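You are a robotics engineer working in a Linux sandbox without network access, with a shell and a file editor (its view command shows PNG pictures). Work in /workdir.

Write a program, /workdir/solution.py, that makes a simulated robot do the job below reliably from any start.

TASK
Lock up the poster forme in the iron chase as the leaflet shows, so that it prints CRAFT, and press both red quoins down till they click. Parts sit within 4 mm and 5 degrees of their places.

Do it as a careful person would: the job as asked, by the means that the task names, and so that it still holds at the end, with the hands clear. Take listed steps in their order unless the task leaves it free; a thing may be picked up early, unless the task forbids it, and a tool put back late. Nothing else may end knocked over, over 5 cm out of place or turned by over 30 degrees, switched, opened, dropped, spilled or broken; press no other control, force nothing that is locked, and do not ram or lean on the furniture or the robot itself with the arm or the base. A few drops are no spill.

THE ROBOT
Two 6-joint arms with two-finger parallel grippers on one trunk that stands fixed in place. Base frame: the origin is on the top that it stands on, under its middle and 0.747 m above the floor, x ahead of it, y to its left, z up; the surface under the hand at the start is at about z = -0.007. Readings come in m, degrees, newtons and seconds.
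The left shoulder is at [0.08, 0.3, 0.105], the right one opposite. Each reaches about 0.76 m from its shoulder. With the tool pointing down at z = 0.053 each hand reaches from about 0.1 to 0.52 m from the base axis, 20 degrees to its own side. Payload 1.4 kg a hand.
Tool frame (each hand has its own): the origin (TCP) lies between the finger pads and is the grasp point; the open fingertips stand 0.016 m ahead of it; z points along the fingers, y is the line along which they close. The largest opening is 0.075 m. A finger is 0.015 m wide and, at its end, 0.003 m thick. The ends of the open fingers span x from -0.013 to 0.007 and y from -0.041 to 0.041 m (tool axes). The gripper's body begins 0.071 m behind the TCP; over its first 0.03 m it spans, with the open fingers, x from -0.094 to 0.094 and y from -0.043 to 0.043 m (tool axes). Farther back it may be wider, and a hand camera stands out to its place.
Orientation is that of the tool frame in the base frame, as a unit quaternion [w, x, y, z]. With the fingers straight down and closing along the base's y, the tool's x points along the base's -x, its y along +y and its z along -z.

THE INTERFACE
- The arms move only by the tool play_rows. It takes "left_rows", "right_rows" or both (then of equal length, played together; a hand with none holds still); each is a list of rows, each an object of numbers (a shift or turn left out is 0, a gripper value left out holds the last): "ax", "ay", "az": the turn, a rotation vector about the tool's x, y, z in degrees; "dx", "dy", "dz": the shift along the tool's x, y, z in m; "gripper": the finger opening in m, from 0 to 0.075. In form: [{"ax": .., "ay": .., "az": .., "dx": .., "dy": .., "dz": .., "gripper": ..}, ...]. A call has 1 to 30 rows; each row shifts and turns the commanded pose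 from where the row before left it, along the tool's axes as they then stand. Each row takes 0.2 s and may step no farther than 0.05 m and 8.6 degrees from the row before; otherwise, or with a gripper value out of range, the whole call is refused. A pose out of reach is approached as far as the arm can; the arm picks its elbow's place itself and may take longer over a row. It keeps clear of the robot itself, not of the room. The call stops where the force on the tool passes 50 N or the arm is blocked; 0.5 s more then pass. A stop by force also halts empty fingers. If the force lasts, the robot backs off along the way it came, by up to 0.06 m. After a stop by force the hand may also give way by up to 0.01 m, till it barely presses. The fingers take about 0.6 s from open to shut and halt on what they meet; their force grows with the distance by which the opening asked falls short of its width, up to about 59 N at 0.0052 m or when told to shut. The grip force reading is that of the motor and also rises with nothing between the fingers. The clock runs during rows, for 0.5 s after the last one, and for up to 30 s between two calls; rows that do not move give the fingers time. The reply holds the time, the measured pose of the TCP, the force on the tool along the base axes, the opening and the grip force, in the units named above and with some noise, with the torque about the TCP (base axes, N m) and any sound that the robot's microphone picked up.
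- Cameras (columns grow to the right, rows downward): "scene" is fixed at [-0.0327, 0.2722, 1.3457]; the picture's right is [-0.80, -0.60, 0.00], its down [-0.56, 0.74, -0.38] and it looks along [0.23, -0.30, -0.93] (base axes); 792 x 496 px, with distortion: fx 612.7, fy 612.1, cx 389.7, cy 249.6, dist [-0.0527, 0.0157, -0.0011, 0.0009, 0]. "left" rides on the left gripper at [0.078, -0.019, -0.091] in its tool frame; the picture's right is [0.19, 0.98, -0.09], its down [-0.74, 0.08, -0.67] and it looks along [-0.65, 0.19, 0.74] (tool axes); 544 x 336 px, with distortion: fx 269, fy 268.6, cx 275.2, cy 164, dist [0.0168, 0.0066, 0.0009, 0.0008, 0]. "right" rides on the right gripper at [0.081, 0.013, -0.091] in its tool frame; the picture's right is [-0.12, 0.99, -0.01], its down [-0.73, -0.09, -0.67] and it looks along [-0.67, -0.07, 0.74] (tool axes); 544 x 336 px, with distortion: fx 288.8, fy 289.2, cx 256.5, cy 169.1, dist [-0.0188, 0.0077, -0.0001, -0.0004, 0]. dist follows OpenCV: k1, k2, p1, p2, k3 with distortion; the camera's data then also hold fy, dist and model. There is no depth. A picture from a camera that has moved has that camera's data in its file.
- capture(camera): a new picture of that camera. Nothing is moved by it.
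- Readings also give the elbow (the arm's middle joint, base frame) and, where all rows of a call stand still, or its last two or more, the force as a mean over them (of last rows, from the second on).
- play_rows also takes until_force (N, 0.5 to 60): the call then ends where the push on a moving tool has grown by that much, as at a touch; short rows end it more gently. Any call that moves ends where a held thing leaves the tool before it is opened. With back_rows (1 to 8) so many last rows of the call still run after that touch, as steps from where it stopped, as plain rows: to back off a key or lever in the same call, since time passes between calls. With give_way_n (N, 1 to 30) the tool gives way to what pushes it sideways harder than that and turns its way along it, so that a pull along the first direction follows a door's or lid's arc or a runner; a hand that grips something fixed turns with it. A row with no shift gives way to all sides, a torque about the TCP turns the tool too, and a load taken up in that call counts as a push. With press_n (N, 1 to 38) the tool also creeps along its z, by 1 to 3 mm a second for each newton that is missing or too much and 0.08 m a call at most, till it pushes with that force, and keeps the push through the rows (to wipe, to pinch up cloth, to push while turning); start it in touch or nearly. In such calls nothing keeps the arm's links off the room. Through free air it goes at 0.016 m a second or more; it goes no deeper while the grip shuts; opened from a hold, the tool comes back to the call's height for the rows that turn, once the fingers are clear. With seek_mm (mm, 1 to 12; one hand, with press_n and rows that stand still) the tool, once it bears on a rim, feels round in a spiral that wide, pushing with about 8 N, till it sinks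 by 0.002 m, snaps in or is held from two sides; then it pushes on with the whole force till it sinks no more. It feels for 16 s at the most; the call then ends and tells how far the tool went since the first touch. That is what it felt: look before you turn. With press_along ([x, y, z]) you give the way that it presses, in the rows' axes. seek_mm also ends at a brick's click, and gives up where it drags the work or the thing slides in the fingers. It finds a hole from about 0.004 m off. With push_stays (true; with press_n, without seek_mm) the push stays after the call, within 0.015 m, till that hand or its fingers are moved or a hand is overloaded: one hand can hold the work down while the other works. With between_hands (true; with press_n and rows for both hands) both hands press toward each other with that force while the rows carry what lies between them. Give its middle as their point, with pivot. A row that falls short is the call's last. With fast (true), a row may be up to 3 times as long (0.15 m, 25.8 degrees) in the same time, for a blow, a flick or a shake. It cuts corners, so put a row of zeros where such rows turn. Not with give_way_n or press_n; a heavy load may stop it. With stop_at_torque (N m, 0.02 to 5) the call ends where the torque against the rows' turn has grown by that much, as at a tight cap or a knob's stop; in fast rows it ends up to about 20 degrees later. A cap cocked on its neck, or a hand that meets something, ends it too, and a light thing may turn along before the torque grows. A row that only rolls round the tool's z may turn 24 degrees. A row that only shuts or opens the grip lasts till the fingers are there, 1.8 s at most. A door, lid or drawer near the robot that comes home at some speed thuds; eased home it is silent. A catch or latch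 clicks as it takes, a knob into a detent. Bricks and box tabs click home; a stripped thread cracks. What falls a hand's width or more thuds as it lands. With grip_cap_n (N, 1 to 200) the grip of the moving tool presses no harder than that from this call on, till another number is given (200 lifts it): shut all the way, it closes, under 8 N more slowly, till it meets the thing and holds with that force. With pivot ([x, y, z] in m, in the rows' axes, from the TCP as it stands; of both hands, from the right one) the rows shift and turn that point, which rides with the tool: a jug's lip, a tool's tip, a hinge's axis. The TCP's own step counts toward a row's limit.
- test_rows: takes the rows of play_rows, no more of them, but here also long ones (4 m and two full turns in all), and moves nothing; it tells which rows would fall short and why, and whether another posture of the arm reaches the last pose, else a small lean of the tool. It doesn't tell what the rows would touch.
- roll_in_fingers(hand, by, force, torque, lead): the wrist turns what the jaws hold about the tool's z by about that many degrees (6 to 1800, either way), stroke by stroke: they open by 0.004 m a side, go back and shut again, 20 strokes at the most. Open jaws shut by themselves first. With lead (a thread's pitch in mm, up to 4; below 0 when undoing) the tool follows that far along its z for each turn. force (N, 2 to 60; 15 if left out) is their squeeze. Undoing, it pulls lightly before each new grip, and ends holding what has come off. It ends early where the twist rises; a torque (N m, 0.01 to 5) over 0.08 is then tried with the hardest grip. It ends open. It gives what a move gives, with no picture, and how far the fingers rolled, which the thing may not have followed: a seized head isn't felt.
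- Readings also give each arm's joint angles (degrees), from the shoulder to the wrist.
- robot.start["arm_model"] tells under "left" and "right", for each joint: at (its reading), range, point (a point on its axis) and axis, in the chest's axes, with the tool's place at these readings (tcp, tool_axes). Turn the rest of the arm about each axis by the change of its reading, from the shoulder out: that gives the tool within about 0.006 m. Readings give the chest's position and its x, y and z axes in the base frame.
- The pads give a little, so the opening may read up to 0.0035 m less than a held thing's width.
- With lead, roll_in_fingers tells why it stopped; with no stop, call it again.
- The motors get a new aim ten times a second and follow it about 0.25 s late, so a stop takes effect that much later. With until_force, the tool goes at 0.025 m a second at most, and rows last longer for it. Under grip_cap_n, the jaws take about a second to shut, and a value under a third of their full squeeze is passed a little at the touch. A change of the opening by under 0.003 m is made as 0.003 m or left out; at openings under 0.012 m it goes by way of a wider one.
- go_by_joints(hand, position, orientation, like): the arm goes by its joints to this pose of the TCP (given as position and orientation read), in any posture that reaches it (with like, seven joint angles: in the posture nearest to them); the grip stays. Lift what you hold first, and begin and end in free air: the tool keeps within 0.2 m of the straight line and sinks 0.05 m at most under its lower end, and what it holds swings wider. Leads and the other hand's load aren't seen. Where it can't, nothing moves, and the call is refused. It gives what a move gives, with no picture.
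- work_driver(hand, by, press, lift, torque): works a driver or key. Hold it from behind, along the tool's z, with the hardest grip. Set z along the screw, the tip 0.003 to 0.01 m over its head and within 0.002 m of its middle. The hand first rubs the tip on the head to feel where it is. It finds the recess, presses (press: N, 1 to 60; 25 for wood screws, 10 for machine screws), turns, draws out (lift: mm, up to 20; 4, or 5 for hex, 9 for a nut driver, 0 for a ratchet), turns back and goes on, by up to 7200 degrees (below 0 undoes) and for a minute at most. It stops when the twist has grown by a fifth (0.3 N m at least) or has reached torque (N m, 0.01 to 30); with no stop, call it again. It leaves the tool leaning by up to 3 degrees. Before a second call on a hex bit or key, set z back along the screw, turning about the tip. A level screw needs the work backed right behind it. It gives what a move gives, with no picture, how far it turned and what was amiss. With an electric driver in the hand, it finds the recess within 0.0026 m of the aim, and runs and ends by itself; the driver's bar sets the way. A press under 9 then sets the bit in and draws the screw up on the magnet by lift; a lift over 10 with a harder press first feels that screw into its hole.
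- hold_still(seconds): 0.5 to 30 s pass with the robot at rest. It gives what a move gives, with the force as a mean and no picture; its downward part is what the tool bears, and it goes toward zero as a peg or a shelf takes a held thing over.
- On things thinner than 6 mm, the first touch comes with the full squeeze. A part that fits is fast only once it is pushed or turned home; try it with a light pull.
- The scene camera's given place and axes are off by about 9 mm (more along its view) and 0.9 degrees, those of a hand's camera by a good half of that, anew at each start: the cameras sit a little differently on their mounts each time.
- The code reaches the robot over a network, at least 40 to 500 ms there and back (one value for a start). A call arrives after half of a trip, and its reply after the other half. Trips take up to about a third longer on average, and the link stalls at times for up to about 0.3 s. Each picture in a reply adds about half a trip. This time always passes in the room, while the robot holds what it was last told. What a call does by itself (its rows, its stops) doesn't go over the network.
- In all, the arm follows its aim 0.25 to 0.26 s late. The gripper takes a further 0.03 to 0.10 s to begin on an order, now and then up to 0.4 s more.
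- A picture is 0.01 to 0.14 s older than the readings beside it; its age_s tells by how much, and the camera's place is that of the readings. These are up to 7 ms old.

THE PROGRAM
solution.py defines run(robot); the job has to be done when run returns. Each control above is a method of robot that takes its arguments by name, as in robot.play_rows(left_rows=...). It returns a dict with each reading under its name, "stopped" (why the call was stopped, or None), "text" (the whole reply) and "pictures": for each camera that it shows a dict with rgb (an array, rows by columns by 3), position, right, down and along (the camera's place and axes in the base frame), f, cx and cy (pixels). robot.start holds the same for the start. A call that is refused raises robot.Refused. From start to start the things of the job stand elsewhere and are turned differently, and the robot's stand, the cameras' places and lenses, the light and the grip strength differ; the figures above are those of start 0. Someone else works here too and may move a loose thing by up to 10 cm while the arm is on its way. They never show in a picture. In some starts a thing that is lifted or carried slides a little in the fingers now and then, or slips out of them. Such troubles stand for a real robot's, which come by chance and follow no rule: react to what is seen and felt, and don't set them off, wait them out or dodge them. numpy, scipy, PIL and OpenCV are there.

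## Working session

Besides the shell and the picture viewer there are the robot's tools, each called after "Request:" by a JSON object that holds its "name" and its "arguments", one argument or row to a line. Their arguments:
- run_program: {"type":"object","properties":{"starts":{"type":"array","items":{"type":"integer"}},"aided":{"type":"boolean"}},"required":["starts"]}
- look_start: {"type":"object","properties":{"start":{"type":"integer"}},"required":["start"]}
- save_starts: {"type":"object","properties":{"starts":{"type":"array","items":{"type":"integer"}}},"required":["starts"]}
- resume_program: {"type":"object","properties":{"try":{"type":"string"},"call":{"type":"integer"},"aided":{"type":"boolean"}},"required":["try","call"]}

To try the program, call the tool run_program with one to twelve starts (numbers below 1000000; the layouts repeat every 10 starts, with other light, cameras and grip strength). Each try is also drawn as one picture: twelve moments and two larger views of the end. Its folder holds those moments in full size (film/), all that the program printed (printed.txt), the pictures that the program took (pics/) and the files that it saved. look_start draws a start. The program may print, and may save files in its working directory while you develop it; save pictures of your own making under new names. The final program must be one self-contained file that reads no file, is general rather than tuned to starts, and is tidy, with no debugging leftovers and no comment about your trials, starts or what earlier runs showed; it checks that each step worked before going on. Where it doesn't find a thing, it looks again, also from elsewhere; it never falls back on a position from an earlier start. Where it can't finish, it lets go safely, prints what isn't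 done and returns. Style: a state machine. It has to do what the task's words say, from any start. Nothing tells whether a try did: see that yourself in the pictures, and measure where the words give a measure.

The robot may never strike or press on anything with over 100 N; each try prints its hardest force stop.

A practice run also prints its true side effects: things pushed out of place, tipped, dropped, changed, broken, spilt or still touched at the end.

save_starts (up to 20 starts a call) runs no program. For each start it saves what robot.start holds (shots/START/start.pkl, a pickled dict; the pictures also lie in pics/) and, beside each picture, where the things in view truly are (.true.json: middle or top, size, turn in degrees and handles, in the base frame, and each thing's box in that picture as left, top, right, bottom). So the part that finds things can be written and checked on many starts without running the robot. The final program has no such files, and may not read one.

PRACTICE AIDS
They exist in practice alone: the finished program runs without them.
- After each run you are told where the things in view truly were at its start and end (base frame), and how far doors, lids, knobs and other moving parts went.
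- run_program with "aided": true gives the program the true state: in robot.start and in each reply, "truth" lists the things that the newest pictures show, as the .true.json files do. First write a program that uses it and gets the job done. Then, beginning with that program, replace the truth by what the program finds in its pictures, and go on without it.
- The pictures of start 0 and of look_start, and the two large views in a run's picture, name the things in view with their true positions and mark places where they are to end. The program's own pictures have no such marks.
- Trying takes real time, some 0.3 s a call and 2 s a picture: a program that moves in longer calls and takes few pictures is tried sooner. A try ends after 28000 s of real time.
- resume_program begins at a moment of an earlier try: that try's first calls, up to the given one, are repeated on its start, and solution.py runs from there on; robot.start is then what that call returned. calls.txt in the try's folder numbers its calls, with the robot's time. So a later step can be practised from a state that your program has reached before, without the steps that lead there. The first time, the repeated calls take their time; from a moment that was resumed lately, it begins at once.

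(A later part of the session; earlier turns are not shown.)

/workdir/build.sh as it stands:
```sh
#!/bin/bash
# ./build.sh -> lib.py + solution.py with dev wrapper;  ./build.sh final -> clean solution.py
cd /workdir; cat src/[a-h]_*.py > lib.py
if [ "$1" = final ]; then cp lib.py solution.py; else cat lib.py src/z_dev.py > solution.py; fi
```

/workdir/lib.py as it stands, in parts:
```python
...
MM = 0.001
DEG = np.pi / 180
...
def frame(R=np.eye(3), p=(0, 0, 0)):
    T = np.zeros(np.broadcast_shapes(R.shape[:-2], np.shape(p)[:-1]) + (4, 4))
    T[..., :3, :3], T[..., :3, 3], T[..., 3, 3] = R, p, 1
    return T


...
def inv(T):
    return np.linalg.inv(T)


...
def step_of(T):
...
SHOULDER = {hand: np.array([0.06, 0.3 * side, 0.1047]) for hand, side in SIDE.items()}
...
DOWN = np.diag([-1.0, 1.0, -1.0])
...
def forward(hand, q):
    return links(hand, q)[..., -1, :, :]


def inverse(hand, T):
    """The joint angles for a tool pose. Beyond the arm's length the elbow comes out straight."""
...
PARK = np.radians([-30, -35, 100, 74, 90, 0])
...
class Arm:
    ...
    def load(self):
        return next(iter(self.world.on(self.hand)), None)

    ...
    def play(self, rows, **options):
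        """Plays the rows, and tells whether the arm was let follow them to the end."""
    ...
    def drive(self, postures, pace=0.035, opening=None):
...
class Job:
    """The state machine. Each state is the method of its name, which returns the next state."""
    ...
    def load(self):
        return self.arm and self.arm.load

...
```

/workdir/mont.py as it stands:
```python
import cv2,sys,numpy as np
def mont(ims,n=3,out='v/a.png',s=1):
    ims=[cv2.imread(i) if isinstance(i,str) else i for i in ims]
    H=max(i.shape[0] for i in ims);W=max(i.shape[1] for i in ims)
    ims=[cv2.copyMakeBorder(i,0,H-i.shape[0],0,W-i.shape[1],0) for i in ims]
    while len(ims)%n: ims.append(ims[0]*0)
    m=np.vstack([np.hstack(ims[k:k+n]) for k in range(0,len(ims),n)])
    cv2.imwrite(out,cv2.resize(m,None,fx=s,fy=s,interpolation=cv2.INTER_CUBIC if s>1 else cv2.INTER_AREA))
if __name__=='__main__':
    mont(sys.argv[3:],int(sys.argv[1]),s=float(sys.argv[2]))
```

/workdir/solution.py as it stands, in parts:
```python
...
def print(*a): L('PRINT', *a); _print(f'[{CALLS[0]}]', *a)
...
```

```bash
cd /workdir && cat src/c_vision.py
```

```text
# -------------------------------------------------------------------- vision

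Item = namedtuple('Item', 'shape pose scale')
Match = namedtuple('Match', 'pose scale information gradient support count misfit residue weakest')
NEAREST = 0.02
CONTRAST = np.array([[.33, .34, .33], [.8, -.8, 0], [.35, .35, -.7]], 'f4')


def sample(image, uv):
    flat = np.ascontiguousarray(uv, 'f4').reshape(len(uv), -1, 2)
    values = cv2.remap(image, flat, None, cv2.INTER_LINEAR, borderMode=cv2.BORDER_REPLICATE)
    return values.reshape(uv.shape[:-1] + image.shape[2:])


def blur(image, sigma):
    return cv2.GaussianBlur(image, (0, 0), sigma)


def disc(radius):
    return cv2.getStructuringElement(cv2.MORPH_ELLIPSE, (2 * radius + 1, 2 * radius + 1))


def grow(mask, radius):
    return cv2.dilate(mask.astype('u1'), disc(radius)) > 0


def shrink(mask, radius):
    return cv2.erode(mask.astype('u1'), disc(radius)) > 0


def in_front(loop):
    """The part of a polygon that lies before the camera."""
    if loop[:, 2].min() > NEAREST:
        return loop
    points = []
    for a, b in pairs(loop):
        points += [a] * bool(a[2] > NEAREST)
        if (a[2] > NEAREST) != (b[2] > NEAREST):
            points.append(a + (b - a) * (NEAREST - a[2]) / (b[2] - a[2]))
    return np.reshape(points, (-1, 3))


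class Picture:
    """An undistorted picture. All poses given to it are in its camera's frame."""

    def __init__(self, data, gains=(1, 1, 1)):
        self.height, self.width = data['rgb'].shape[:2]
        self.whole = np.zeros(2, int), np.array([self.width, self.height])
        self.f, self.centre = data['f'], np.array([data['cx'], data['cy']])
        ideal = np.array([[self.f, 0, data['cx']], [0, self.f, data['cy']], [0, 0, 1]])
        lens = ideal.copy()
        lens[1, 1] = data.get('fy', self.f)
        maps = cv2.initUndistortRectifyMap(lens, np.array(data.get('dist', [0] * 5), float), None, ideal,
                                           (self.width, self.height), cv2.CV_32FC1)
        self.rgb = cv2.remap(data['rgb'], *maps, cv2.INTER_CUBIC, borderMode=cv2.BORDER_REPLICATE).astype('f4')
        self.valid = np.pad(((maps[0] > 5) & (maps[0] < self.width - 6) & (maps[1] > 5)
                             & (maps[1] < self.height - 6))[6:-6, 6:-6], 6)
        self.tones = self.rgb @ CONTRAST.T
        self.clear = self.valid
        self.balance(gains)

    def balance(self, gains):
        """Works out the cues (wood or yellow, red, lightness) under this white balance."""
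        smooth = blur(self.rgb, 0.7)
        burnt = np.clip((smooth.max(2, keepdims=True) - 235) / 15, 0, 1)
        smooth = smooth * np.float32(gains)
        self.level = np.median(smooth[:self.height // 2])
        r, g, b = np.log(smooth + 0.06 * self.level).transpose(2, 0, 1)
        light = (r + g + b) / 3 - np.log(self.level)
        self.hues = np.dstack([r - g, g - b, light])
        plain = np.float32((np.abs(light) < 0.45) & (r - b < 0.1))
        sums = blur(np.dstack([plain * (r - b), plain * light, plain])[::8, ::8], 5)
        usual = cv2.resize(sums[..., :2] / (sums[..., 2:] + 0.02), (self.width, self.height))
        light = light - usual[..., 1]
        red = np.clip((r - g - 0.45 * np.maximum(g - b, 0) - 0.18) / 0.15, 0, 1)
        warm = np.clip((r - b - usual[..., 0] + 0.3 * np.minimum(light, 0) - 0.09 - 0.1 * burnt[..., 0]) / 0.15, 0, 1)
        self.tinted = np.maximum(warm, red)
        self.cues = np.dstack([warm * (1 - cv2.dilate(red, disc(2))), red, np.clip(0.7 * light, -0.9, 0.4)])

    def project(self, points):
        return points[..., :2] / np.maximum(points[..., 2:], 0.005) * self.f + self.centre

    def rays(self, uv):
        return np.concatenate([(uv - self.centre) / self.f, np.ones(np.shape(uv)[:-1] + (1,))], -1)

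    def lookup(self, mask, points):
        x, y = np.moveaxis(np.rint(self.project(points)).astype(int), -1, 0)
        return mask[y.clip(0, self.height - 1), x.clip(0, self.width - 1)] & (points[..., 2] > NEAREST)

    def window(self, item, margin):
        points = apply(item.pose, item.shape.corners * item.scale)
        if points[:, 2].min() < NEAREST:
            points = apply(item.pose, item.shape.points * item.scale)
            points = points[points[:, 2] >= min(NEAREST, points[:, 2].max())]
        uv = self.project(points)
        low = np.clip(uv.min(0) - margin, 0, (self.width - 2, self.height - 2)).astype(int)
        return low, np.clip(uv.max(0) + margin, low + 2, (self.width, self.height)).astype(int)

    def flow(self, pose, points, normals):
        """How far the edge points move along their picture normals per step of the pose."""
        P = apply(pose, points)
        pull = np.c_[normals, -(normals * P[:, :2]).sum(1) / P[:, 2]] * (self.f / P[:, 2:]) @ pose[:3, :3]
        return np.c_[np.cross(points, pull), pull]


class Sketch:
    """What a window of a picture would show of the items; the first item is the subject."""

    def __init__(self, picture, items, window=None, fine=3):
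        self.picture, self.subject, self.fine = picture, items[0], fine
        self.low, high = window or picture.window(items[0], 12)
        self.size = high - self.low
        self.crop = np.s_[self.low[1]:high[1], self.low[0]:high[0]]
        self.labels = np.zeros(self.size[::-1] * fine, 'i2')
        self.nearness = np.zeros(self.labels.shape, 'f4')
        materials = [TABLE]
        for item in items:
            a, b = picture.window(item, 1)
            if (a < high).all() and (b > self.low).all():
                for face, tint in zip(item.shape.faces, item.shape.tint):
                    self.draw(face, item, len(materials) + tint)
            materials += item.shape.materials
        self.materials = np.array(materials)
        self.coarse = np.ascontiguousarray(self.labels[fine // 2::fine, fine // 2::fine])
        self.own = (self.coarse > 0) & (self.coarse <= len(items[0].shape.materials))

    def to_grid(self, uv):
        return (uv - self.low + 0.5) * self.fine - 0.5

    def draw(self, face, item, label):
        normal = item.pose[:3, :3] @ face.normal
        distance = face.normal @ face.loops[0][0] * item.scale + normal @ item.pose[:3, 3]
        if distance > -1e-4:
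            return
        loops = [in_front(apply(item.pose, loop * item.scale)) for loop in face.loops]
        loops = [self.to_grid(self.picture.project(loop)) for loop in loops if len(loop)]
        if not loops:
            return
        x0, y0 = corner = np.maximum(loops[0].min(0), 0).astype(int)
        x1, y1 = np.minimum(loops[0].max(0) + 2, self.size * self.fine).astype(int)
        if x0 >= x1 or y0 >= y1:
            return
        inside = np.zeros((y1 - y0, x1 - x0), 'u1')
        cv2.fillPoly(inside, [np.rint((loop - corner) * 16).astype('i4') for loop in loops], 1, shift=4)
        cx, cy = self.to_grid(self.picture.centre)
        a, b = normal[:2] / (distance * self.picture.f * self.fine)
        near = (np.float32(a * (np.arange(x0, x1) - cx) + normal[2] / distance)
                + np.float32(b * (np.arange(y0, y1) - cy))[:, None])
        front = inside.view(bool) & (near > self.nearness[y0:y1, x0:x1])
        np.copyto(self.nearness[y0:y1, x0:x1], near, where=front)
        np.copyto(self.labels[y0:y1, x0:x1], label, where=front)

    def paint(self, colours, sigma, shading=1):
        fine = np.take(colours, self.labels, axis=0) * shading
        return blur(cv2.resize(fine, tuple(self.size), interpolation=cv2.INTER_AREA), sigma)

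    def imitation(self):
        """The sketch in the tones and the shadows that each label has in the real picture."""
        tones, near = self.picture.tones[self.crop], grow(self.own, 7) & self.picture.clear[self.crop]
        pure = (cv2.dilate(self.coarse, disc(1)) == cv2.erode(self.coarse, disc(1))) & near
        colours = np.tile(np.median(tones[::4, ::4], axis=(0, 1)), (len(self.materials), 1))
        present = np.unique(self.coarse[near])
        for label in present:
            area = (self.coarse == label) & near
            colours[label] = np.median(tones[area & pure if (area & pure).sum() > 5 else area], axis=0)
        ratio = np.log((tones[..., 0].clip(0) + 3) / (colours[self.coarse, 0].clip(0) + 3))

        def local_mean(area, sigma, default):
            cells = cv2.resize(np.dstack([ratio * area, area]), tuple(self.size // 3 + 1), interpolation=cv2.INTER_AREA)
            total, weight = np.moveaxis(blur(cells, sigma), -1, 0)
            return (total + 0.02 * default) / (weight + 0.02)

        shading = np.tile(local_mean(pure, 4, 0), (len(colours), 1, 1))
        for label in present:
            shading[label] = local_mean(pure & (self.coarse == label), 3, shading[label])
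        own = self.subject.shape.materials
        if INK in own:
            wood = colours[1 + self.subject.shape.tint[1]]
            colours[1 + own.index(INK)] = np.minimum(colours[1 + own.index(INK)], wood * (0.8, 0.8, 0.6))
        rows, columns = (np.arange(n) // (3 * self.fine) for n in self.labels.shape)
        return self.paint(colours, 0.8, np.exp(shading)[self.labels, rows[:, None], columns, None])

    def edges(self):
        """The subject's visible edge points, with their places and normals in the picture."""
        shape, pose, scale = self.subject
        P = apply(pose, shape.points * scale)
        uv = self.picture.project(P)
        along = self.picture.project(P + shape.tangents @ pose[:3, :3].T * MM) - uv
        behind = sample(cv2.erode(self.nearness, np.ones((3, 3))), np.rint(self.to_grid(uv)))
        seen = self.picture.lookup(self.picture.clear, P) & (behind * (P[:, 2] - 0.8 * MM) < 1)
        seen &= np.linalg.norm(along, axis=1) * P[:, 2] > 0.3 * MM * self.picture.f
        index = np.flatnonzero(seen)
        index = index[np.unique((uv[index] // 2.5) @ (1, 1000), return_index=True)[1]]
        index = np.sort(index)[::1 + len(index) // 500]
        return shape.points[index] * scale, uv[index], unit(along[index])[:, ::-1] * (1, -1)


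def search(picture, item, others, spread):
    """The pose within the covariance `spread` whose edges best meet those of the cues."""
    sketch = Sketch(picture, [item] + others, fine=1)
    points, uv, normals = sketch.edges()
    if len(points) < 8:
        return item.pose
    model = sketch.paint(CUES[sketch.materials], 1.0)
    jump = sample(model, uv - sketch.low + 2 * normals) - sample(model, uv - sketch.low - 2 * normals)
    keep = np.flatnonzero(np.linalg.norm(jump, axis=1) > 0.2)
    if len(keep) < 8:
        return item.pose
    keep = keep[::1 + len(keep) // 110]
    points, normals, jump = points[keep], normals[keep], jump[keep]
    values, vectors = np.linalg.eigh(spread)
    root = vectors * np.sqrt(np.maximum(values, 0))
    reach = np.sqrt(((picture.flow(item.pose, points, normals) @ root) ** 2).sum(1).mean())
    random, best, width = np.random.default_rng(0), np.zeros((1, 6)), 1.3
    while reach * width > 1.2:
        count = 2500 if reach * width > 8 else 500
        trials = np.vstack([best, best[random.integers(len(best), size=count)] + random.normal(0, width, (count, 6))])
        steps = trials @ root.T
        moved = points @ Rotation.from_rotvec(steps[:, :3]).as_matrix().transpose(0, 2, 1) + steps[:, None, 3:]
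        uv = picture.project(apply(item.pose, moved))
        gap = np.clip(reach * width / 3, 2, 5)
        cues = blur(picture.cues, gap / 2.5)
        met = ((sample(cues, uv + gap * normals) - sample(cues, uv - gap * normals)) * jump).sum(2) / (jump ** 2).sum(1)
        score = np.clip(met, -0.3, 0.8) @ unit(np.linalg.norm(jump, axis=1)) / np.sqrt(len(jump))
        best = trials[np.argsort(0.003 * (trials ** 2).sum(1) - score)[:12]]
        width /= 2.5
    return item.pose @ motion(root @ best[0])


def refine(picture, item, others, spread, rounds=((5, 3), (2, 2))):
    """Fits the pose by sliding the sketch's edge profiles over the picture. None if out of sight."""
    pose, stiffness = item.pose, np.linalg.inv(spread + 1e-12 * np.eye(6))
    taps = np.arange(-2.5, 2.6, 0.5)
    for ranges in rounds:
        sketch = Sketch(picture, [item._replace(pose=pose)] + others)
        points, uv, normals = sketch.edges()
        if len(points) < 10:
            return None
        painted = sketch.imitation()
        model = sample(painted, (uv - sketch.low)[:, None] + normals[:, None] * taps[:, None])
        model -= model.mean(1, keepdims=True)
        power = np.sqrt((model ** 2).sum((1, 2)))
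        keep = np.linalg.norm(np.diff(model[:, 3:8], axis=1), axis=2).sum(1) > 0.06 * picture.level
        if keep.sum() < 10:
            return None
        points, normals, model, power = points[keep], normals[keep], model[keep], power[keep]
        trust = np.minimum((power + np.sqrt((model[..., 1:] ** 2).sum((1, 2)))) / (0.5 * picture.level), 1)
        rows = np.arange(len(points))
        for reach in ranges:
            uv = picture.project(apply(pose, points))
            line = uv[:, None] + normals[:, None] * np.arange(-reach - 3, reach + 3.1, 0.5)[:, None]
            real = sum(sample(picture.tones, line + (normals[:, ::-1] * (a, -a))[:, None]) for a in (-.7, .7)) / 2
            real = np.lib.stride_tricks.sliding_window_view(real, len(taps), axis=1)
            real = real - real.mean(3, keepdims=True)
            norm = np.sqrt((real ** 2).sum((2, 3)) + (0.3 * power[:, None]) ** 2) * power[:, None]
            likeness = np.einsum('nsct,ntc->ns', real, model) / norm
            peak = likeness[:, 1:-1].argmax(1) + 1
            a, b, c = (likeness[rows, peak + k] for k in (-1, 0, 1))
            slide = (peak + np.clip(0.5 * (a - c) / (a - 2 * b + c - 1e-6), -1, 1)) / 2 - reach - 0.5
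            found, aim = trust * ((b > 0.6) & (b >= a) & (b >= c)), uv + normals * slide[:, None]
            for _ in range(4):
                error = ((picture.project(apply(pose, points)) - aim) * normals).sum(1)
                flow = picture.flow(pose, points, normals)
                weight = found / (1 + (3.5 * error / reach) ** 2) * min(1, 30 / trust.sum()) / 0.5 ** 2
                information, gradient = flow.T @ (flow * weight[:, None]), flow.T @ (error * weight)
                step = -np.linalg.solve(information + stiffness, gradient + stiffness @ step_of(inv(item.pose) @ pose))
                pose, gradient = pose @ motion(step), gradient + information @ step
    area = grow(sketch.own, 3) & picture.clear[sketch.crop]
    if not area.any():
        return None
    tinted, seen = CUES[sketch.materials, :2].sum(1)[sketch.coarse], picture.tinted[sketch.crop]
    least = tinted - 0.5 * np.isin(sketch.materials, list(SHADED.values()))[sketch.coarse]
    misfit = np.abs(seen - np.clip(seen, cv2.erode(least, disc(1)), cv2.dilate(tinted, disc(2))))[area].mean()
    tones = picture.tones[sketch.crop]
    residue = np.sqrt(((tones - painted)[area] ** 2).mean() / (tones[area].var(0).mean() + 1))
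    size = picture.f / apply(pose, points)[:, 2]
    met, facing = found * (np.abs(error) < np.maximum(1, 0.7 * MM * size)), (flow[:, 3:5] / size[:, None]) ** 2
    support = min(met.sum() / trust.sum(), 0.2 + ((met @ facing + 1) / (trust @ facing + 1)).min())
    sides = np.c_[facing * (points[:, :2] > 0), facing * (points[:, :2] < 0)]
    weakest = ((met @ sides + 1) / (trust @ sides + 1)).min()
    return Match(pose, item.scale, information, gradient, support, len(points), misfit, residue, weakest)


def locate(picture, item, others, spread):
    return refine(picture, item._replace(pose=search(picture, item, others, spread)), others, spread)


def rank(picture, candidates, margin, scenery=()):
    """Slides each candidate over the scenery: (how much more it explains, the share of it met, pose) for each."""
    low, high = picture.window(candidates[0], 40)
    around = np.s_[low[1]:high[1], low[0]:high[0]]
    ground = np.median(np.append(picture.cues[around][picture.clear[around], 2], np.float32(0)))
    dark = np.clip((ground - picture.cues[..., 2] - 0.05) / 0.25, 0, 1) * (1 - picture.cues[..., :2].sum(2))
    signs = np.dstack([picture.cues[..., :2], 0.6 * dark])
    expected = np.c_[CUES[:, :2], 0.6 * (CUES.sum(1) < 0), CUES.any(1)].astype('f4')

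    def painted(items, window, fine):
        sketch = Sketch(picture, items, window, fine)
        return np.dsplit(sketch.paint(expected[sketch.materials], 0.8), [3])

    known = painted(scenery, picture.whole, 1)[0] if scenery else 0 * signs
    signs = np.dstack([signs, np.ones_like(dark), (known * (2 * signs - known)).sum(2)]) * picture.clear[..., None]
    signs = np.pad(signs, ((margin, margin), (margin, margin), (0, 0)))
    results = []
    for item in candidates:
        low, high = picture.window(item, 2)
        model, cover = painted([item], (low, high), 2 if (high - low).max() < 70 else 1)
        energy = (model ** 2).sum(2)
        region, pattern = signs[low[1]:high[1] + 2 * margin, low[0]:high[0] + 2 * margin], np.dstack([2 * model, -energy, -cover])
        _, gain, _, at = cv2.minMaxLoc(sum(cv2.matchTemplate(region[..., layers].copy(), pattern[..., layers].copy(), cv2.TM_CCORR)
                                           for layers in (np.s_[:3], np.s_[3:])))
        slide = (np.array(at) - margin) * item.pose[2, 3] / picture.f
        results.append((gain, gain / (energy.sum() + 1), shift(*slide) @ item.pose))
    return results
```

```bash
cd /workdir && cat fr.py fr3.py ed.py lg.sh rc.py mkres.sh; ls runs | tail -30; cat dv.py
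```

```text
# reconstruct commanded joints per call -> fr.pkl
from dv import *
def moves(r):
    cmd={};q={};out=[]
    for c,n,k,rep in runof(r)['rec']:
        if n=='go_by_joints':
            h=k['hand'];w,x,y,z=k['orientation'];cmd[h]=frame(Rotation.from_quat([x,y,z,w]).as_matrix(),k['position']);q[h]=inverse(h,tool_reading(rep,h))
        if n=='play_rows':
            h='left' if 'left_rows' in k else 'right';path=[cmd[h]]
            for row in k[h+'_rows']:
                path.append(path[-1]@motion(np.array([row.get(a,0) for a in('ax','ay','az','dx','dy','dz')])*np.repeat([DEG,1],3)))
            cmd[h]=path[-1];q1=inverse(h,tool_reading(rep,h))
            if len(k)==1 and not rep['stopped']: out.append(dict(c=c,h=h,q0=q[h],q1=q1,path=inverse(h,np.array(path)),F=np.array(rep[h+'_wrist_force'])))
            q[h]=q1
    return out
if __name__=='__main__':
    pickle.dump({r:moves(r) for r in sys.argv[1:]},open('fr.pkl','wb'))
from dv import *
from scipy.optimize import least_squares
np.set_printoptions(precision=2)
D=pickle.load(open('fr.pkl','rb'))
for r,h,c1 in [('20_39','left',516),('20_32','left',540),('20_31','right',550),('19_16','right',530)]:
    MM_=[m for m in D[r] if m['h']==h and m['c']<c1 and np.linalg.norm(m['F'])<2.5]
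    for a in range(0,len(MM_)-25,42):
        M=MM_[a:a+42]
        C=shift(.28,.15*SIDE[h],.1)
        q1=np.array([m['q1'] for m in M]);dq=q1-np.array([m['q0'] for m in M]);T=forward(h,np.array([m['path'][-1] for m in M]))
        last=np.array([m['path'][-1]-m['path'][max(0,len(m['path'])-7)] for m in M])
        ok=(np.abs(dq)>.5*DEG)&(np.abs(last)>.7*DEG)&(dq*last>0);s=np.sign(last);tau=gravity_torque(h,q1)
        def res(p): return np.degrees(inverse(h,C@motion(p)@inv(C)@T)-q1)-s*([.29,.15,.5,.38,.42,.42]+np.abs(tau)*[0,.08,0,0,0,0])-tau*[0,-.03,-.02,0,0,0]
        p=least_squares(lambda p:res(p)[ok],np.zeros(6),loss='soft_l1',f_scale=.2).x
        print(r,M[0]['c'],'E',p/np.repeat([DEG,MM],3),'rms',np.sqrt((res(p)**2*ok).sum(0)/ok.sum(0)))
def sub(f,a,b,n=1):
    import glob
    p=glob.glob(f'/workdir/src/{f}_*.py')[0];s=open(p).read()
    assert s.count(a)>=1 and (n==0 or s.count(a)==n),(f,s.count(a),a)
    open(p,'w').write(s.replace(a,b))
def between(f,a,b,new):
    import glob
    p=glob.glob(f'/workdir/src/{f}_*.py')[0];s=open(p).read()
    assert s.count(a)==1,(s.count(a),a)
    i=s.index(a);j=s.index(b,i+1) if b else len(s)
    open(p,'w').write(s[:i]+new+s[j:])
#!/bin/bash
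# lg.sh 15_10 [from] [to] [v]  : log without the measure lines unless v
d=$(printf "runs/%03d_start%s" ${1%_*} ${1#*_})
awk -F'[][ ]' -v a=${2:-0} -v b=${3:-99999} '$2>=a && $2<=b' $d/log.txt | if [ "$4" = v ]; then cat; elif [ "$4" = s ]; then grep -v "\]   [ slt]\|  grip"; else grep -v "\]       "; fi | cut -c1-${W:-170}
from dv import *
r,a,b=sys.argv[1],int(sys.argv[2]),int(sys.argv[3])
for c,n,k,rep in runof(r)['rec']:
    if a<=c<=b and n in('play_rows','go_by_joints'):
        h=k.get('hand') or ('left' if 'left_rows' in k else 'right')
        odd=[l for l in rep['text'].split('\n') if not l.startswith(('time','left_','right_','chest','stops so')) and 'joints allow' not in l]
        print(c,n[:4],len(k.get(h+'_rows',[])),(np.array(rep[h+'_position'])*1000).round(1),np.delete(rep[h+'_joint angles'],2),rep[h+'_wrist_force'],round(rep[h+'_opening']*1000,1),str(odd)[:150] if odd else '')
#!/bin/bash
# mkres.sh RUN_START snap_index body.py : dev solution that goes on from a saved Job; body.py defines go(job)
./build.sh
d=$(printf "/workdir/runs/%03d_start%s" ${1%_*} ${1#*_})
python3 - "$d" $2 $3 <<'P'
import pickle,sys,base64,zlib
R=pickle.load(open(sys.argv[1]+'/snaps.pkl','rb'));k=int(sys.argv[2]);s=R['snaps'][k]
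blob=base64.b64encode(zlib.compress(pickle.dumps((s['job'],[h for n,h in R['heights'] if n<=k+1][-1],s['call'])))).decode()
open('solution.py','a').write(f'''
BLOB = "{blob}"
class Up(pickle.Unpickler):
    def persistent_load(s, p):
        return SPY[0] if p == 'robot' else None if p == 'big' else SHAPES[p[1:]] if p[0] == 'S' and p[1:] in SHAPES else globals()[p]
SPY = []
def make_job(spy):
    import base64, zlib
    SPY.append(spy); j, h, CALLS[0] = pickle.loads(zlib.decompress(base64.b64decode(BLOB)))
    job = Up(io.BytesIO(j)).load(); job.planner.set_obstacles(h.astype(float)); return job
'''+open(sys.argv[3]).read())
print('resume at call',s['call'])
P
017_start12
017_start13
018_start10
018_start11
018_start12
018_start13
018_start14
018_start15
018_start16
018_start17
018_start18
018_start19
019_start14
019_start15
019_start16
019_start17
019_start18
019_start19
020_start14
020_start19
020_start30
020_start31
020_start32
020_start33
020_start34
020_start39
020_start41
020_start43
021_start31
022_start31
from lib import *
import pickle,glob,time,sys
from mont import mont
np.set_printoptions(precision=3,suppress=True,linewidth=170)
def overlay(pic,items,s=1,gain=1,only=None):
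    im=cv2.resize(np.clip(pic.rgb[...,::-1]*gain*110/pic.level,0,255).astype('u1'),None,fx=s,fy=s,interpolation=cv2.INTER_CUBIC)
    for k,it in enumerate(items[:only]):
        sk=Sketch(pic,[it]+items[:k]+items[k+1:],fine=2)
        for u in sk.edges()[1]:
            x,y=np.rint((u+.5)*s-.5).astype(int); im[y:y+1+(s>2),x:x+1+(s>2)]=(255,255,0) if k%2 else (255,0,255)
    return im
import lib,io
class Up(pickle.Unpickler):
    def persistent_load(s,p):
        if p in('robot','big'): return None
        if p[1:] in SHAPES and p[0]=='S': return SHAPES[p[1:]]
        return getattr(lib,p)
_R={}
def rundir(r):
    a,b=str(r).split('_');return f'/workdir/runs/{int(a):03d}_start{b}'
def runof(r):
    if r not in _R: _R.clear();_R[r]=pickle.load(open(rundir(r)+'/snaps.pkl','rb'))
    return _R[r]
def snap(r,k,obst=False):
    R=runof(r);s=R['snaps'][k];J=Up(io.BytesIO(s['job'])).load();d=dict(s['data']);d['rgb']=cv2.imdecode(np.frombuffer(d['rgb'],'u1'),1)
    v=View(*s['view'],Picture(d,J.world.gains[s['view'][0]]));J.world.attend(v);J.truth=s['truth']
    if obst: J.planner.set_obstacles([h for n,h in R['heights'] if n<=k%len(R['snaps'])+1][-1].astype(float))
    return J,v
def show(r,ks,n=3,s=1,ov=True,out='v/a.png',crop=None):
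    ims=[]
    for k in ks:
        J,v=snap(r,k);W=J.world
        im=overlay(v.picture,[W.expect(v,v.hand)[0]]+W.scenery(v) if ov else [],s)
        if crop: im=np.ascontiguousarray(im[crop[1]*s:crop[3]*s,crop[0]*s:crop[2]*s])
        cv2.putText(im,str(k),(3,14),0,.5,(0,255,0),1);ims.append(im)
    mont(ims,n,out)
def spy_locals(fn,name,*a,**k):
    got=[]
    def prof(fr,ev,arg):
        if ev=='return' and fr.f_code.co_name==name: got.append(dict(fr.f_locals,ret=arg))
    sys.setprofile(prof)
    try: r=fn(*a,**k)
    finally: sys.setprofile(None)
    return r,got
def draw_refine(g,size=420):
    p=g['picture'];sk=g['sketch'];lo=sk.low;s=max(1,min(5,int(size/sk.size.max())))
    im=cv2.resize(np.clip(p.rgb[sk.crop][...,::-1]*110/p.level,0,255).astype('u1'),None,fx=s,fy=s,interpolation=cv2.INTER_CUBIC)
    if 'met' in g:
        for u,m,f,t in zip(p.project(apply(g['pose'],g['points'])),g['met'],g['found'],g['trust']):
            x,y=np.rint((u-lo+.5)*s-.5).astype(int);k=1+(t>.5)+(m==0);im[y:y+k,x:x+k]=(0,255,0) if m else (0,255,255) if f else (0,0,255)
    return im
```

```bash
cd /workdir && ./build.sh && cp lib.py solution.py && cat >> solution.py <<'E'

def run(robot):
    job=Job(robot); arm=job.arms['left']; hand='left'
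    near = frame(DOWN, SHOULDER[hand] + (0.24, 0, 0.04))
    arm.drive([np.minimum(inverse(hand, near), np.radians([180, 180, 180, 75, 180, 180])), PARK * (0, 1, 1, 1, 1, 1), np.radians([0,-5,95,60,90,0])])
    def rd(): return forward(hand,arm.joints)
    for key,step,nrows,calls in [('dy',.00004,29,15),('dy',.00014,29,5),('dy',.0002,1,60),('dy',.0006,1,25),('dx',.0003,1,50),('dz',.0003,1,50),('az',.04,29,10),('az',.14,29,3),('az',.1,1,50),('ay',.1,1,50)]:
        big=.004 if key[0]=='d' else 2
        arm.play([{key:big},{key:big/4},{key:big/8},{}]);a=rd()
        for _ in range(calls): arm.play([{key:step}]*nrows+[{}])
        b=rd()
        print(key,step,nrows,calls,'asked',round(step*nrows*calls*(1000 if key[0]=='d' else 1),2),'got',(step_of(inv(a)@b)/np.repeat([DEG,MM],3)).round(2))
        arm.play([{key:-(step*nrows*calls+big*1.375)/8}]*8)
E
```

```text
(no output)
```

Request:
{"name": "run_program", "arguments": {
  "starts": [0],
  "aided": true
}}

```text
start 0: the program ran to its end; ended at 696 s after 341 calls; force stops 0; side effects: none; picture: runs/023_start0/film.png
truly, at the start (base frame, m): iron chase middle [0.3, -0.091, 0.001], turned -86.0 degrees; wooden t letter middle [0.451, 0.082, 0.005], turned 70.0 degrees; wooden f letter middle [0.058, 0.151, 0.005], turned 25.0 degrees; wooden a letter middle [0.255, 0.108, 0.005], turned -56.0 degrees; wooden r letter middle [0.424, -0.132, 0.005], turned -162.0 degrees; wooden c letter middle [0.31, 0.162, 0.005], turned 84.0 degrees; wooden arrow block middle [0.269, -0.256, 0.005], turned -7.0 degrees; long furniture strip middle [0.136, -0.465, 0.001], turned -53.0 degrees; long furniture strip middle [0.289, -0.348, 0.001], turned 4.0 degrees; short furniture strip middle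 [0.426, -0.423, 0.001], turned -120.0 degrees; long wedge quoin middle [0.153, -0.009, 0.004], turned 70.0 degrees; short wedge quoin middle [0.153, 0.115, 0.004], turned -31.0 degrees; wooden k letter middle [0.387, 0.303, 0.005], turned -68.0 degrees; wooden e letter middle [0.36, 0.231, 0.006], turned -111.0 degrees; cardboard core middle [0.327, -0.574, 0.126], turned 11.0 degrees; tub middle [0.644, -0.452, 0.057], turned -110.0 degrees
truly, at the end (base frame, m): iron chase middle [0.3, -0.091, 0.001], turned -86.0 degrees; wooden t letter middle [0.451, 0.082, 0.005], turned 70.0 degrees; wooden f letter middle [0.058, 0.151, 0.005], turned 25.0 degrees; wooden a letter middle [0.255, 0.108, 0.005], turned -56.0 degrees; wooden r letter middle [0.424, -0.132, 0.005], turned -162.0 degrees; wooden c letter middle [0.31, 0.162, 0.005], turned 84.0 degrees; wooden arrow block middle [0.269, -0.256, 0.005], turned -7.0 degrees; long furniture strip middle [0.136, -0.465, 0.001], turned -53.0 degrees; long furniture strip middle [0.289, -0.348, 0.001], turned 4.0 degrees; short furniture strip middle [0.426, -0.423, 0.001], turned -120.0 degrees; long wedge quoin middle [0.153, -0.009, 0.004], turned 70.0 degrees; short wedge quoin middle [0.153, 0.115, 0.004], turned -31.0 degrees; wooden k letter middle [0.387, 0.303, 0.005], turned -68.0 degrees; wooden e letter middle [0.36, 0.231, 0.006], turned -111.0 degrees; cardboard core middle [0.327, -0.574, 0.126], turned 11.0 degrees; tub middle [0.644, -0.452, 0.057], turned -110.0 degrees
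dy 4e-05 29 15 asked 17.4 got [ 0.   -0.   -0.   -0.09 -0.    0.05]
dy 0.00014 29 5 asked 20.3 got [-0.28 -0.   -0.16 -0.18 16.2   0.55]
dy 0.0002 1 60 asked 12.0 got [-0.28  0.11 -0.16 -0.5  12.9   0.39]
dy 0.0006 1 25 asked 15.0 got [-0.42 -0.   -0.24 -0.48 16.2   0.35]
dx 0.0003 1 50 asked 15.0 got [-0.   -0.    0.   14.59 -1.15 -1.1 ]
dz 0.0003 1 50 asked 15.0 got [ 0.   -0.61  0.   -2.92 -0.58 13.06]
az 0.04 29 10 asked 11.6 got [-0.17 -0.08 11.57 -0.91  0.33 -1.43]
az 0.14 29 3 asked 12.18 got [ 0.24 -0.03 12.19 -0.65  0.23 -0.55]
az 0.1 1 50 asked 5.0 got [ 0.11  0.05  4.48 -0.09  0.2  -0.17]
ay 0.1 1 50 asked 5.0 got [ 0.1   4.81 -0.13  0.58 -1.    0.03]
```

```bash
cd /workdir && export OMP_NUM_THREADS=1 OPENBLAS_NUM_THREADS=1 && for dec in 2 4; do sed -i "s/row.get(a,0) for a in/round(row.get(a,0),4 if a[0]=='d' else DEC) for a in/; s/^from dv import \*$/from dv import *;import os;DEC=int(os.environ.get('DEC',2))/" fr.py; grep -c "round(round" fr.py; DEC=$dec python3 fr.py 20_39 20_32 20_31 19_16; python3 fr3.py | head -12; done
```

```text
0
20_39 3 E [-0.   -0.02 -0.05 -0.34 -0.09  0.16] rms [0.16 0.17 0.21 0.16 0.24 0.19]
20_39 114 E [-0.02 -0.   -0.07 -0.13 -0.22  0.37] rms [0.17 0.15 0.16 0.15 0.12 0.23]
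20_39 183 E [-0.06  0.01  0.    0.13 -0.4   0.19] rms [0.11 0.12 0.16 0.15 0.13 0.19]
20_39 251 E [-0.08 -0.04 -0.04 -0.16 -0.4   0.44] rms [0.1  0.18 0.17 0.17 0.23 0.18]
20_39 315 E [-0.17 -0.02 -0.03 -0.03 -0.26  0.14] rms [0.13 0.17 0.24 0.15 0.06 0.22]
20_39 379 E [-0.04 -0.07  0.07  0.12 -0.06  0.31] rms [0.16 0.19 0.23 0.18 0.62 0.17]
20_32 3 E [-0.06 -0.   -0.07  0.07 -0.23 -0.05] rms [0.21 0.19 0.25 0.14 0.23 0.1 ]
20_32 108 E [-0.05  0.04 -0.1   0.04 -0.42  0.43] rms [0.08 0.11 0.25 0.16 0.03 0.29]
20_32 168 E [-0.11 -0.06 -0.03 -0.09 -0.16  0.83] rms [0.11 0.15 0.18 0.2  0.08 0.14]
20_32 231 E [-0.05  0.01 -0.02  0.16  0.18  0.01] rms [0.18 0.18 0.21 0.19 0.13 0.27]
20_32 297 E [-0.03 -0.01  0.04 -0.12 -0.09  0.22] rms [0.13 0.15 0.2  0.19 0.14 0.25]
20_32 367 E [-0.12  0.04  0.09 -0.07 -0.03  0.21] rms [0.13 0.16 0.25 0.19 0.23 0.14]
0
20_39 3 E [ 0.01  0.01 -0.09 -0.53 -0.13  0.27] rms [0.15 0.18 0.22 0.15 0.23 0.2 ]
20_39 114 E [ 0.03  0.05 -0.12 -0.34 -0.24  0.58] rms [0.17 0.15 0.16 0.16 0.11 0.23]
20_39 183 E [-0.03  0.1  -0.07 -0.09 -0.42  0.44] rms [0.12 0.12 0.15 0.16 0.14 0.21]
20_39 251 E [-0.07  0.05 -0.13 -0.35 -0.33  0.7 ] rms [0.11 0.19 0.17 0.17 0.23 0.18]
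20_39 315 E [-0.17  0.05 -0.07 -0.29 -0.16  0.44] rms [0.13 0.17 0.24 0.15 0.05 0.2 ]
20_39 379 E [-0.03  0.    0.03 -0.1   0.05  0.57] rms [0.15 0.18 0.23 0.17 0.63 0.16]
20_32 3 E [-0.05  0.   -0.1  -0.04 -0.26  0.04] rms [0.22 0.21 0.26 0.15 0.22 0.1 ]
20_32 108 E [-0.1   0.1  -0.18 -0.23 -0.29  0.84] rms [0.08 0.11 0.25 0.16 0.03 0.3 ]
20_32 168 E [-0.21 -0.03 -0.07 -0.19 -0.12  1.37] rms [0.11 0.15 0.18 0.19 0.08 0.15]
20_32 231 E [-0.11 -0.03 -0.   -0.06  0.42  0.42] rms [0.18 0.18 0.22 0.19 0.12 0.24]
20_32 297 E [-0.15 -0.09  0.08 -0.48  0.26  0.61] rms [0.13 0.16 0.21 0.2  0.14 0.27]
20_32 367 E [-0.32  0.03  0.15 -0.41  0.29  0.6 ] rms [0.13 0.16 0.25 0.19 0.22 0.15]
```

```bash
cd /workdir && export OMP_NUM_THREADS=1 OPENBLAS_NUM_THREADS=1 && python3 fr.py 20_39 20_32 20_31 19_16 20_30 20_43 20_19 20_14 && cat > fr4.py <<'E'
from dv import *
D=pickle.load(open('fr.pkl','rb'))
ims=[]
for j in range(6):
    im=np.full((400,520,3),255,'u1')
    for x in np.arange(-2,2.1,.5): cv2.line(im,(int(260+x*125),0),(int(260+x*125),400),(210,210,210));cv2.line(im,(0,int(200-x*125)),(520,int(200-x*125)),(210,210,210))
    cv2.line(im,(60,400),(460,0),(150,150,150))
    for r in D:
        for m in D[r]:
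            if np.linalg.norm(m['F'])>2.5 or len(m['path'])>7: continue
            t=np.degrees(m['path'][-1]-m['q0'])[j];dq=np.degrees(m['q1']-m['q0'])[j]
            cv2.circle(im,(int(260+t*125),int(200-dq*125)),1,(0,0,255) if m['h']=='left' else (255,0,0),-1)
    cv2.putText(im,f'j{j+1}',(5,20),0,.6,0);ims.append(im)
mont(ims,3,'v/a.png')
E
python3 fr4.py
```

```text
(no output)
```

View /workdir/v/a.png

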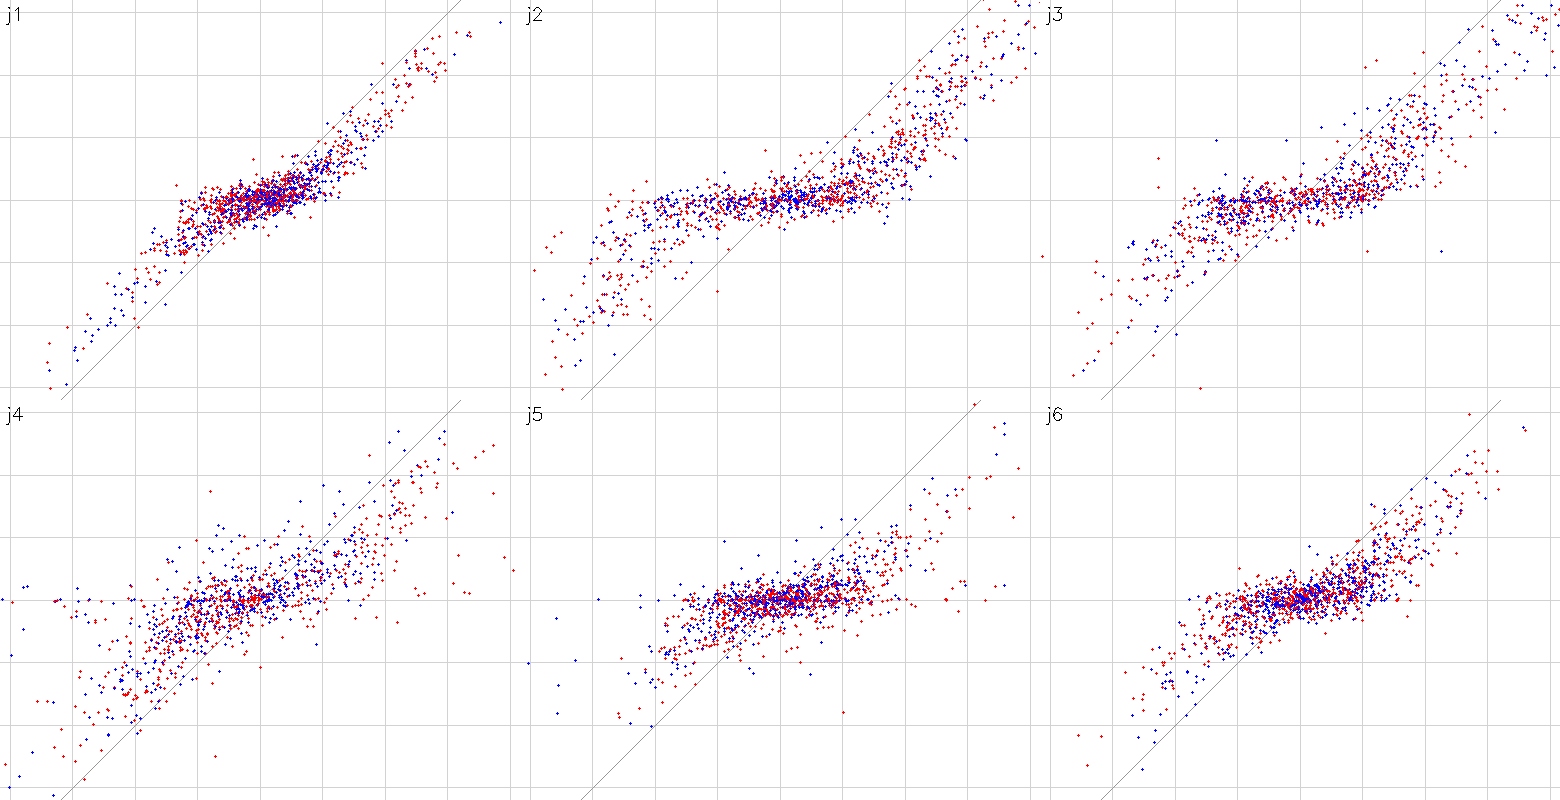

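```bash
cd /workdir && export OMP_NUM_THREADS=1 OPENBLAS_NUM_THREADS=1 && cat > fr5.py <<'E'
from dv import *
np.set_printoptions(precision=2)
D=pickle.load(open('fr.pkl','rb'))
r,a,b=sys.argv[1],int(sys.argv[2]),int(sys.argv[3])
for m in D[r]:
    if a<=m['c']<=b: print(m['c'],len(m['path'])-1,'dcmd',np.degrees(m['path'][-1]-m['path'][0]),'dq',np.degrees(m['q1']-m['q0']),'trail',np.degrees(m['path'][-1]-m['q1']),m['F'])
E
python3 fr5.py 20_39 497 506; ./lg.sh 20_39 496 506; python3 fr5.py 20_30 209 228;  ./lg.sh 20_30 205 230
```

```text
497 6 dcmd [-0.34 -1.29  1.07 -0.38 -0.49 -0.5 ] dq [-0.33  0.05  1.07 -0.4  -0.41 -0.46] trail [-0.32 -0.57  0.43 -0.22 -0.31 -0.43] [ 0.6 -0.6 -0.3]
499 8 dcmd [ 0.09  2.07  2.27 -3.87  0.4   0.8 ] dq [-0.04  1.05  2.39 -3.84  0.12  0.22] trail [-0.19  0.46  0.31 -0.26 -0.03  0.15] [-0.3  0.1  0.7]
500 5 dcmd [-0.07 -0.78  0.81 -0.29 -0.2  -0.23] dq [-0.03 -0.01  0.22  0.04 -0.04 -0.03] trail [-0.23 -0.32  0.89 -0.59 -0.19 -0.06] [ 0.8 -0.4  0.1]
501 5 dcmd [-0.06 -0.78  0.61 -0.34 -0.16  0.03] dq [-0.07 -0.09  0.87 -0.46 -0.26  0.04] trail [-0.21 -1.01  0.62 -0.46 -0.09 -0.07] [ 1.4  1.1 -0.3]
502 12 dcmd [ 0.25 -0.67 -2.35  0.65  0.45 -0.09] dq [ 0.09 -0.6  -1.64  0.42  0.03 -0.08] trail [-0.05 -1.08 -0.08 -0.23  0.33 -0.08] [-0.1  0.2 -0.2]
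503 7 dcmd [-0.03 -0.12  1.36 -0.25  0.13 -0.03] dq [-0.08 -0.61  1.28 -0.59  0.14 -0.09] trail [ 0.   -0.58 -0.    0.11  0.33 -0.03] [ 1.4  0.6 -0.7]
504 12 dcmd [ 0.07  2.31 -0.01  1.   -0.18  0.1 ] dq [0.05 0.88 0.2  0.88 0.27 0.1 ] trail [ 0.02  0.84 -0.22  0.24 -0.12 -0.03] [-1.  -0.6 -0.4]
505 3 dcmd [0. 0. 0. 0. 0. 0.] dq [ 0.07  0.38 -0.23  0.32  0.03  0.07] trail [-0.05  0.46  0.01 -0.08 -0.15 -0.11] [-1.1 -1.3 -0.3]
506 8 dcmd [ 0.42 -2.18 -9.49 10.46  0.48  0.6 ] dq [ 0.25 -0.92 -8.57  9.67  0.19  0.24] trail [ 0.12 -0.8  -0.91  0.7   0.13  0.25] [ 0.8  0.5 -0.6]
[497 840s]   slide n=2 miss 2.9/3.0 (-0.5 -0.4 -2.8) z (47.1) F [0.6, -0.6, -0.3]
[498 840s]   look #113 left (352.3 534.6 44.3) <-36.7 34.0 78.5 63.1 89.6 1.4>
[504 854s]   slide n=6 miss 3.7/1.5 (-2.9 -1.4 -1.5) z (27.1) F [-1.0, -0.6, -0.4]
[505 856s]   grip (0.0 51.0)
[506 858s]   slide n=1 miss 2.7/inf (1.2 1.1 -2.2) z (69.4) F [0.8, 0.5, -0.6]
[506 858s] SET side quoin cpu 90
209 6 dcmd [ 0.23  1.4   5.11 -6.91  0.79  0.06] dq [-0.05  1.61  4.7  -7.45  0.3   0.03] trail [0.12 0.02 0.77 0.42 0.25 0.04] [-0.3 -1.   0.6]
210 5 dcmd [ 0.07 -1.6   0.55  0.45  0.03  0.11] dq [ 0.04 -1.07  0.27  0.03 -0.01 -0.13] trail [ 0.15 -0.51  1.05  0.83  0.29  0.27] [-0.4 -1.3  1. ]
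211 7 dcmd [0.07 1.5  0.24 0.42 0.08 0.25] dq [ 0.15  0.05  0.41 -0.45 -0.1   0.3 ] trail [0.07 0.95 0.88 1.7  0.47 0.22] [-0.6 -0.8  1.6]
212 5 dcmd [-0.4   0.42 -0.99  0.89  0.17 -0.44] dq [-0.15  1.08 -0.31  0.29 -0.02 -0.02] trail [-0.18  0.3   0.2   2.3   0.65 -0.2 ] [-0.4 -1.9  0.8]
214 6 dcmd [ 0.05 -0.9   0.17  1.08  0.36  0.3 ] dq [ 0.2  -0.95  0.08  0.36  0.17  0.35] trail [ 0.06 -0.08  0.15  1.23  0.15  0.25] [-0.3 -1.2 -0.7]
215 5 dcmd [-0.16 -0.42  0.13  0.73 -0.11 -0.26] dq [-0.06 -0.73 -0.01  0.34 -0.08 -0.14] trail [-0.03  0.24  0.29  1.61  0.12  0.12] [-0.2 -1.2  0.3]
217 9 dcmd [ 0.68  2.86  4.49 -6.84 -0.16  0.7 ] dq [ 0.73  2.23  3.52 -7.13 -0.21  0.8 ] trail [-0.08  0.87  1.26  1.91  0.16  0.02] [-0.9 -3.   2.9]
218 10 dcmd [-0.58  0.29  0.58  1.94  0.18 -0.49] dq [-0.58  0.32  0.22  0.19 -0.58 -0.21] trail [-0.09  0.85  1.62  3.66  0.92 -0.26] [-2.2 -5.   4.2]
220 11 dcmd [-0.28  0.2   0.52  2.73  1.07 -0.38] dq [-0.09  0.01  0.06  0.62 -0.24 -0.13] trail [-0.29  0.2   0.66  3.    0.86 -0.39] [-1.1 -2.4  0.9]
222 11 dcmd [-0.31 -0.13  0.52  2.74  0.89 -0.2 ] dq [-0.29 -0.15 -0.05  0.67 -0.14  0.06] trail [-0.15  0.02  0.62  2.7   0.82 -0.19] [-0.8 -2.1  0.9]
224 14 dcmd [-0.2  -0.14  1.39  2.71  0.8  -0.2 ] dq [-0.07 -0.31  0.27  0.45 -0.46  0.08] trail [-0.14  0.14  1.1   2.87  1.11 -0.2 ] [-2.4 -3.5  0.7]
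226 14 dcmd [ 0.35  0.45  0.97  2.93  1.13 -0.11] dq [0.29 0.16 0.01 0.59 0.06 0.06] trail [ 0.09  0.37  0.95  3.09  0.93 -0.09] [-1.2 -2.   2.3]
[205 443s] PICK letter F cpu 72
[205 443s]   grasp left w 48.8 cost 4.3 tilt 8 at (58.6 147.0 -0.0) relay (180.0 -100.0)
[207 458s]   travel left (61.9 148.6 68.7) err (-0.9 0.4 -0.5)
[208 458s]   look #50 left (60.8 149.5 68.1) <104.7 -27.5 136.9 57.8 81.0 -50.9>
[215 472s]   slide n=7 miss 4.1/3.0 (-0.9 -3.0 2.4) z (43.6) F [-0.2, -1.2, 0.3]
[216 472s]   look #51 left (60.6 145.0 46.0) <104.6 -27.4 142.0 50.4 81.3 -50.8>
[228 498s] PRINT PICK: the left hand is held up
[228 498s] RECOVER letter F cpu 73
[229 500s]   slide n=1 miss 1.5/inf (1.0 0.9 -0.5) z (70.8) F [-0.1, -0.3, -1.0]
```

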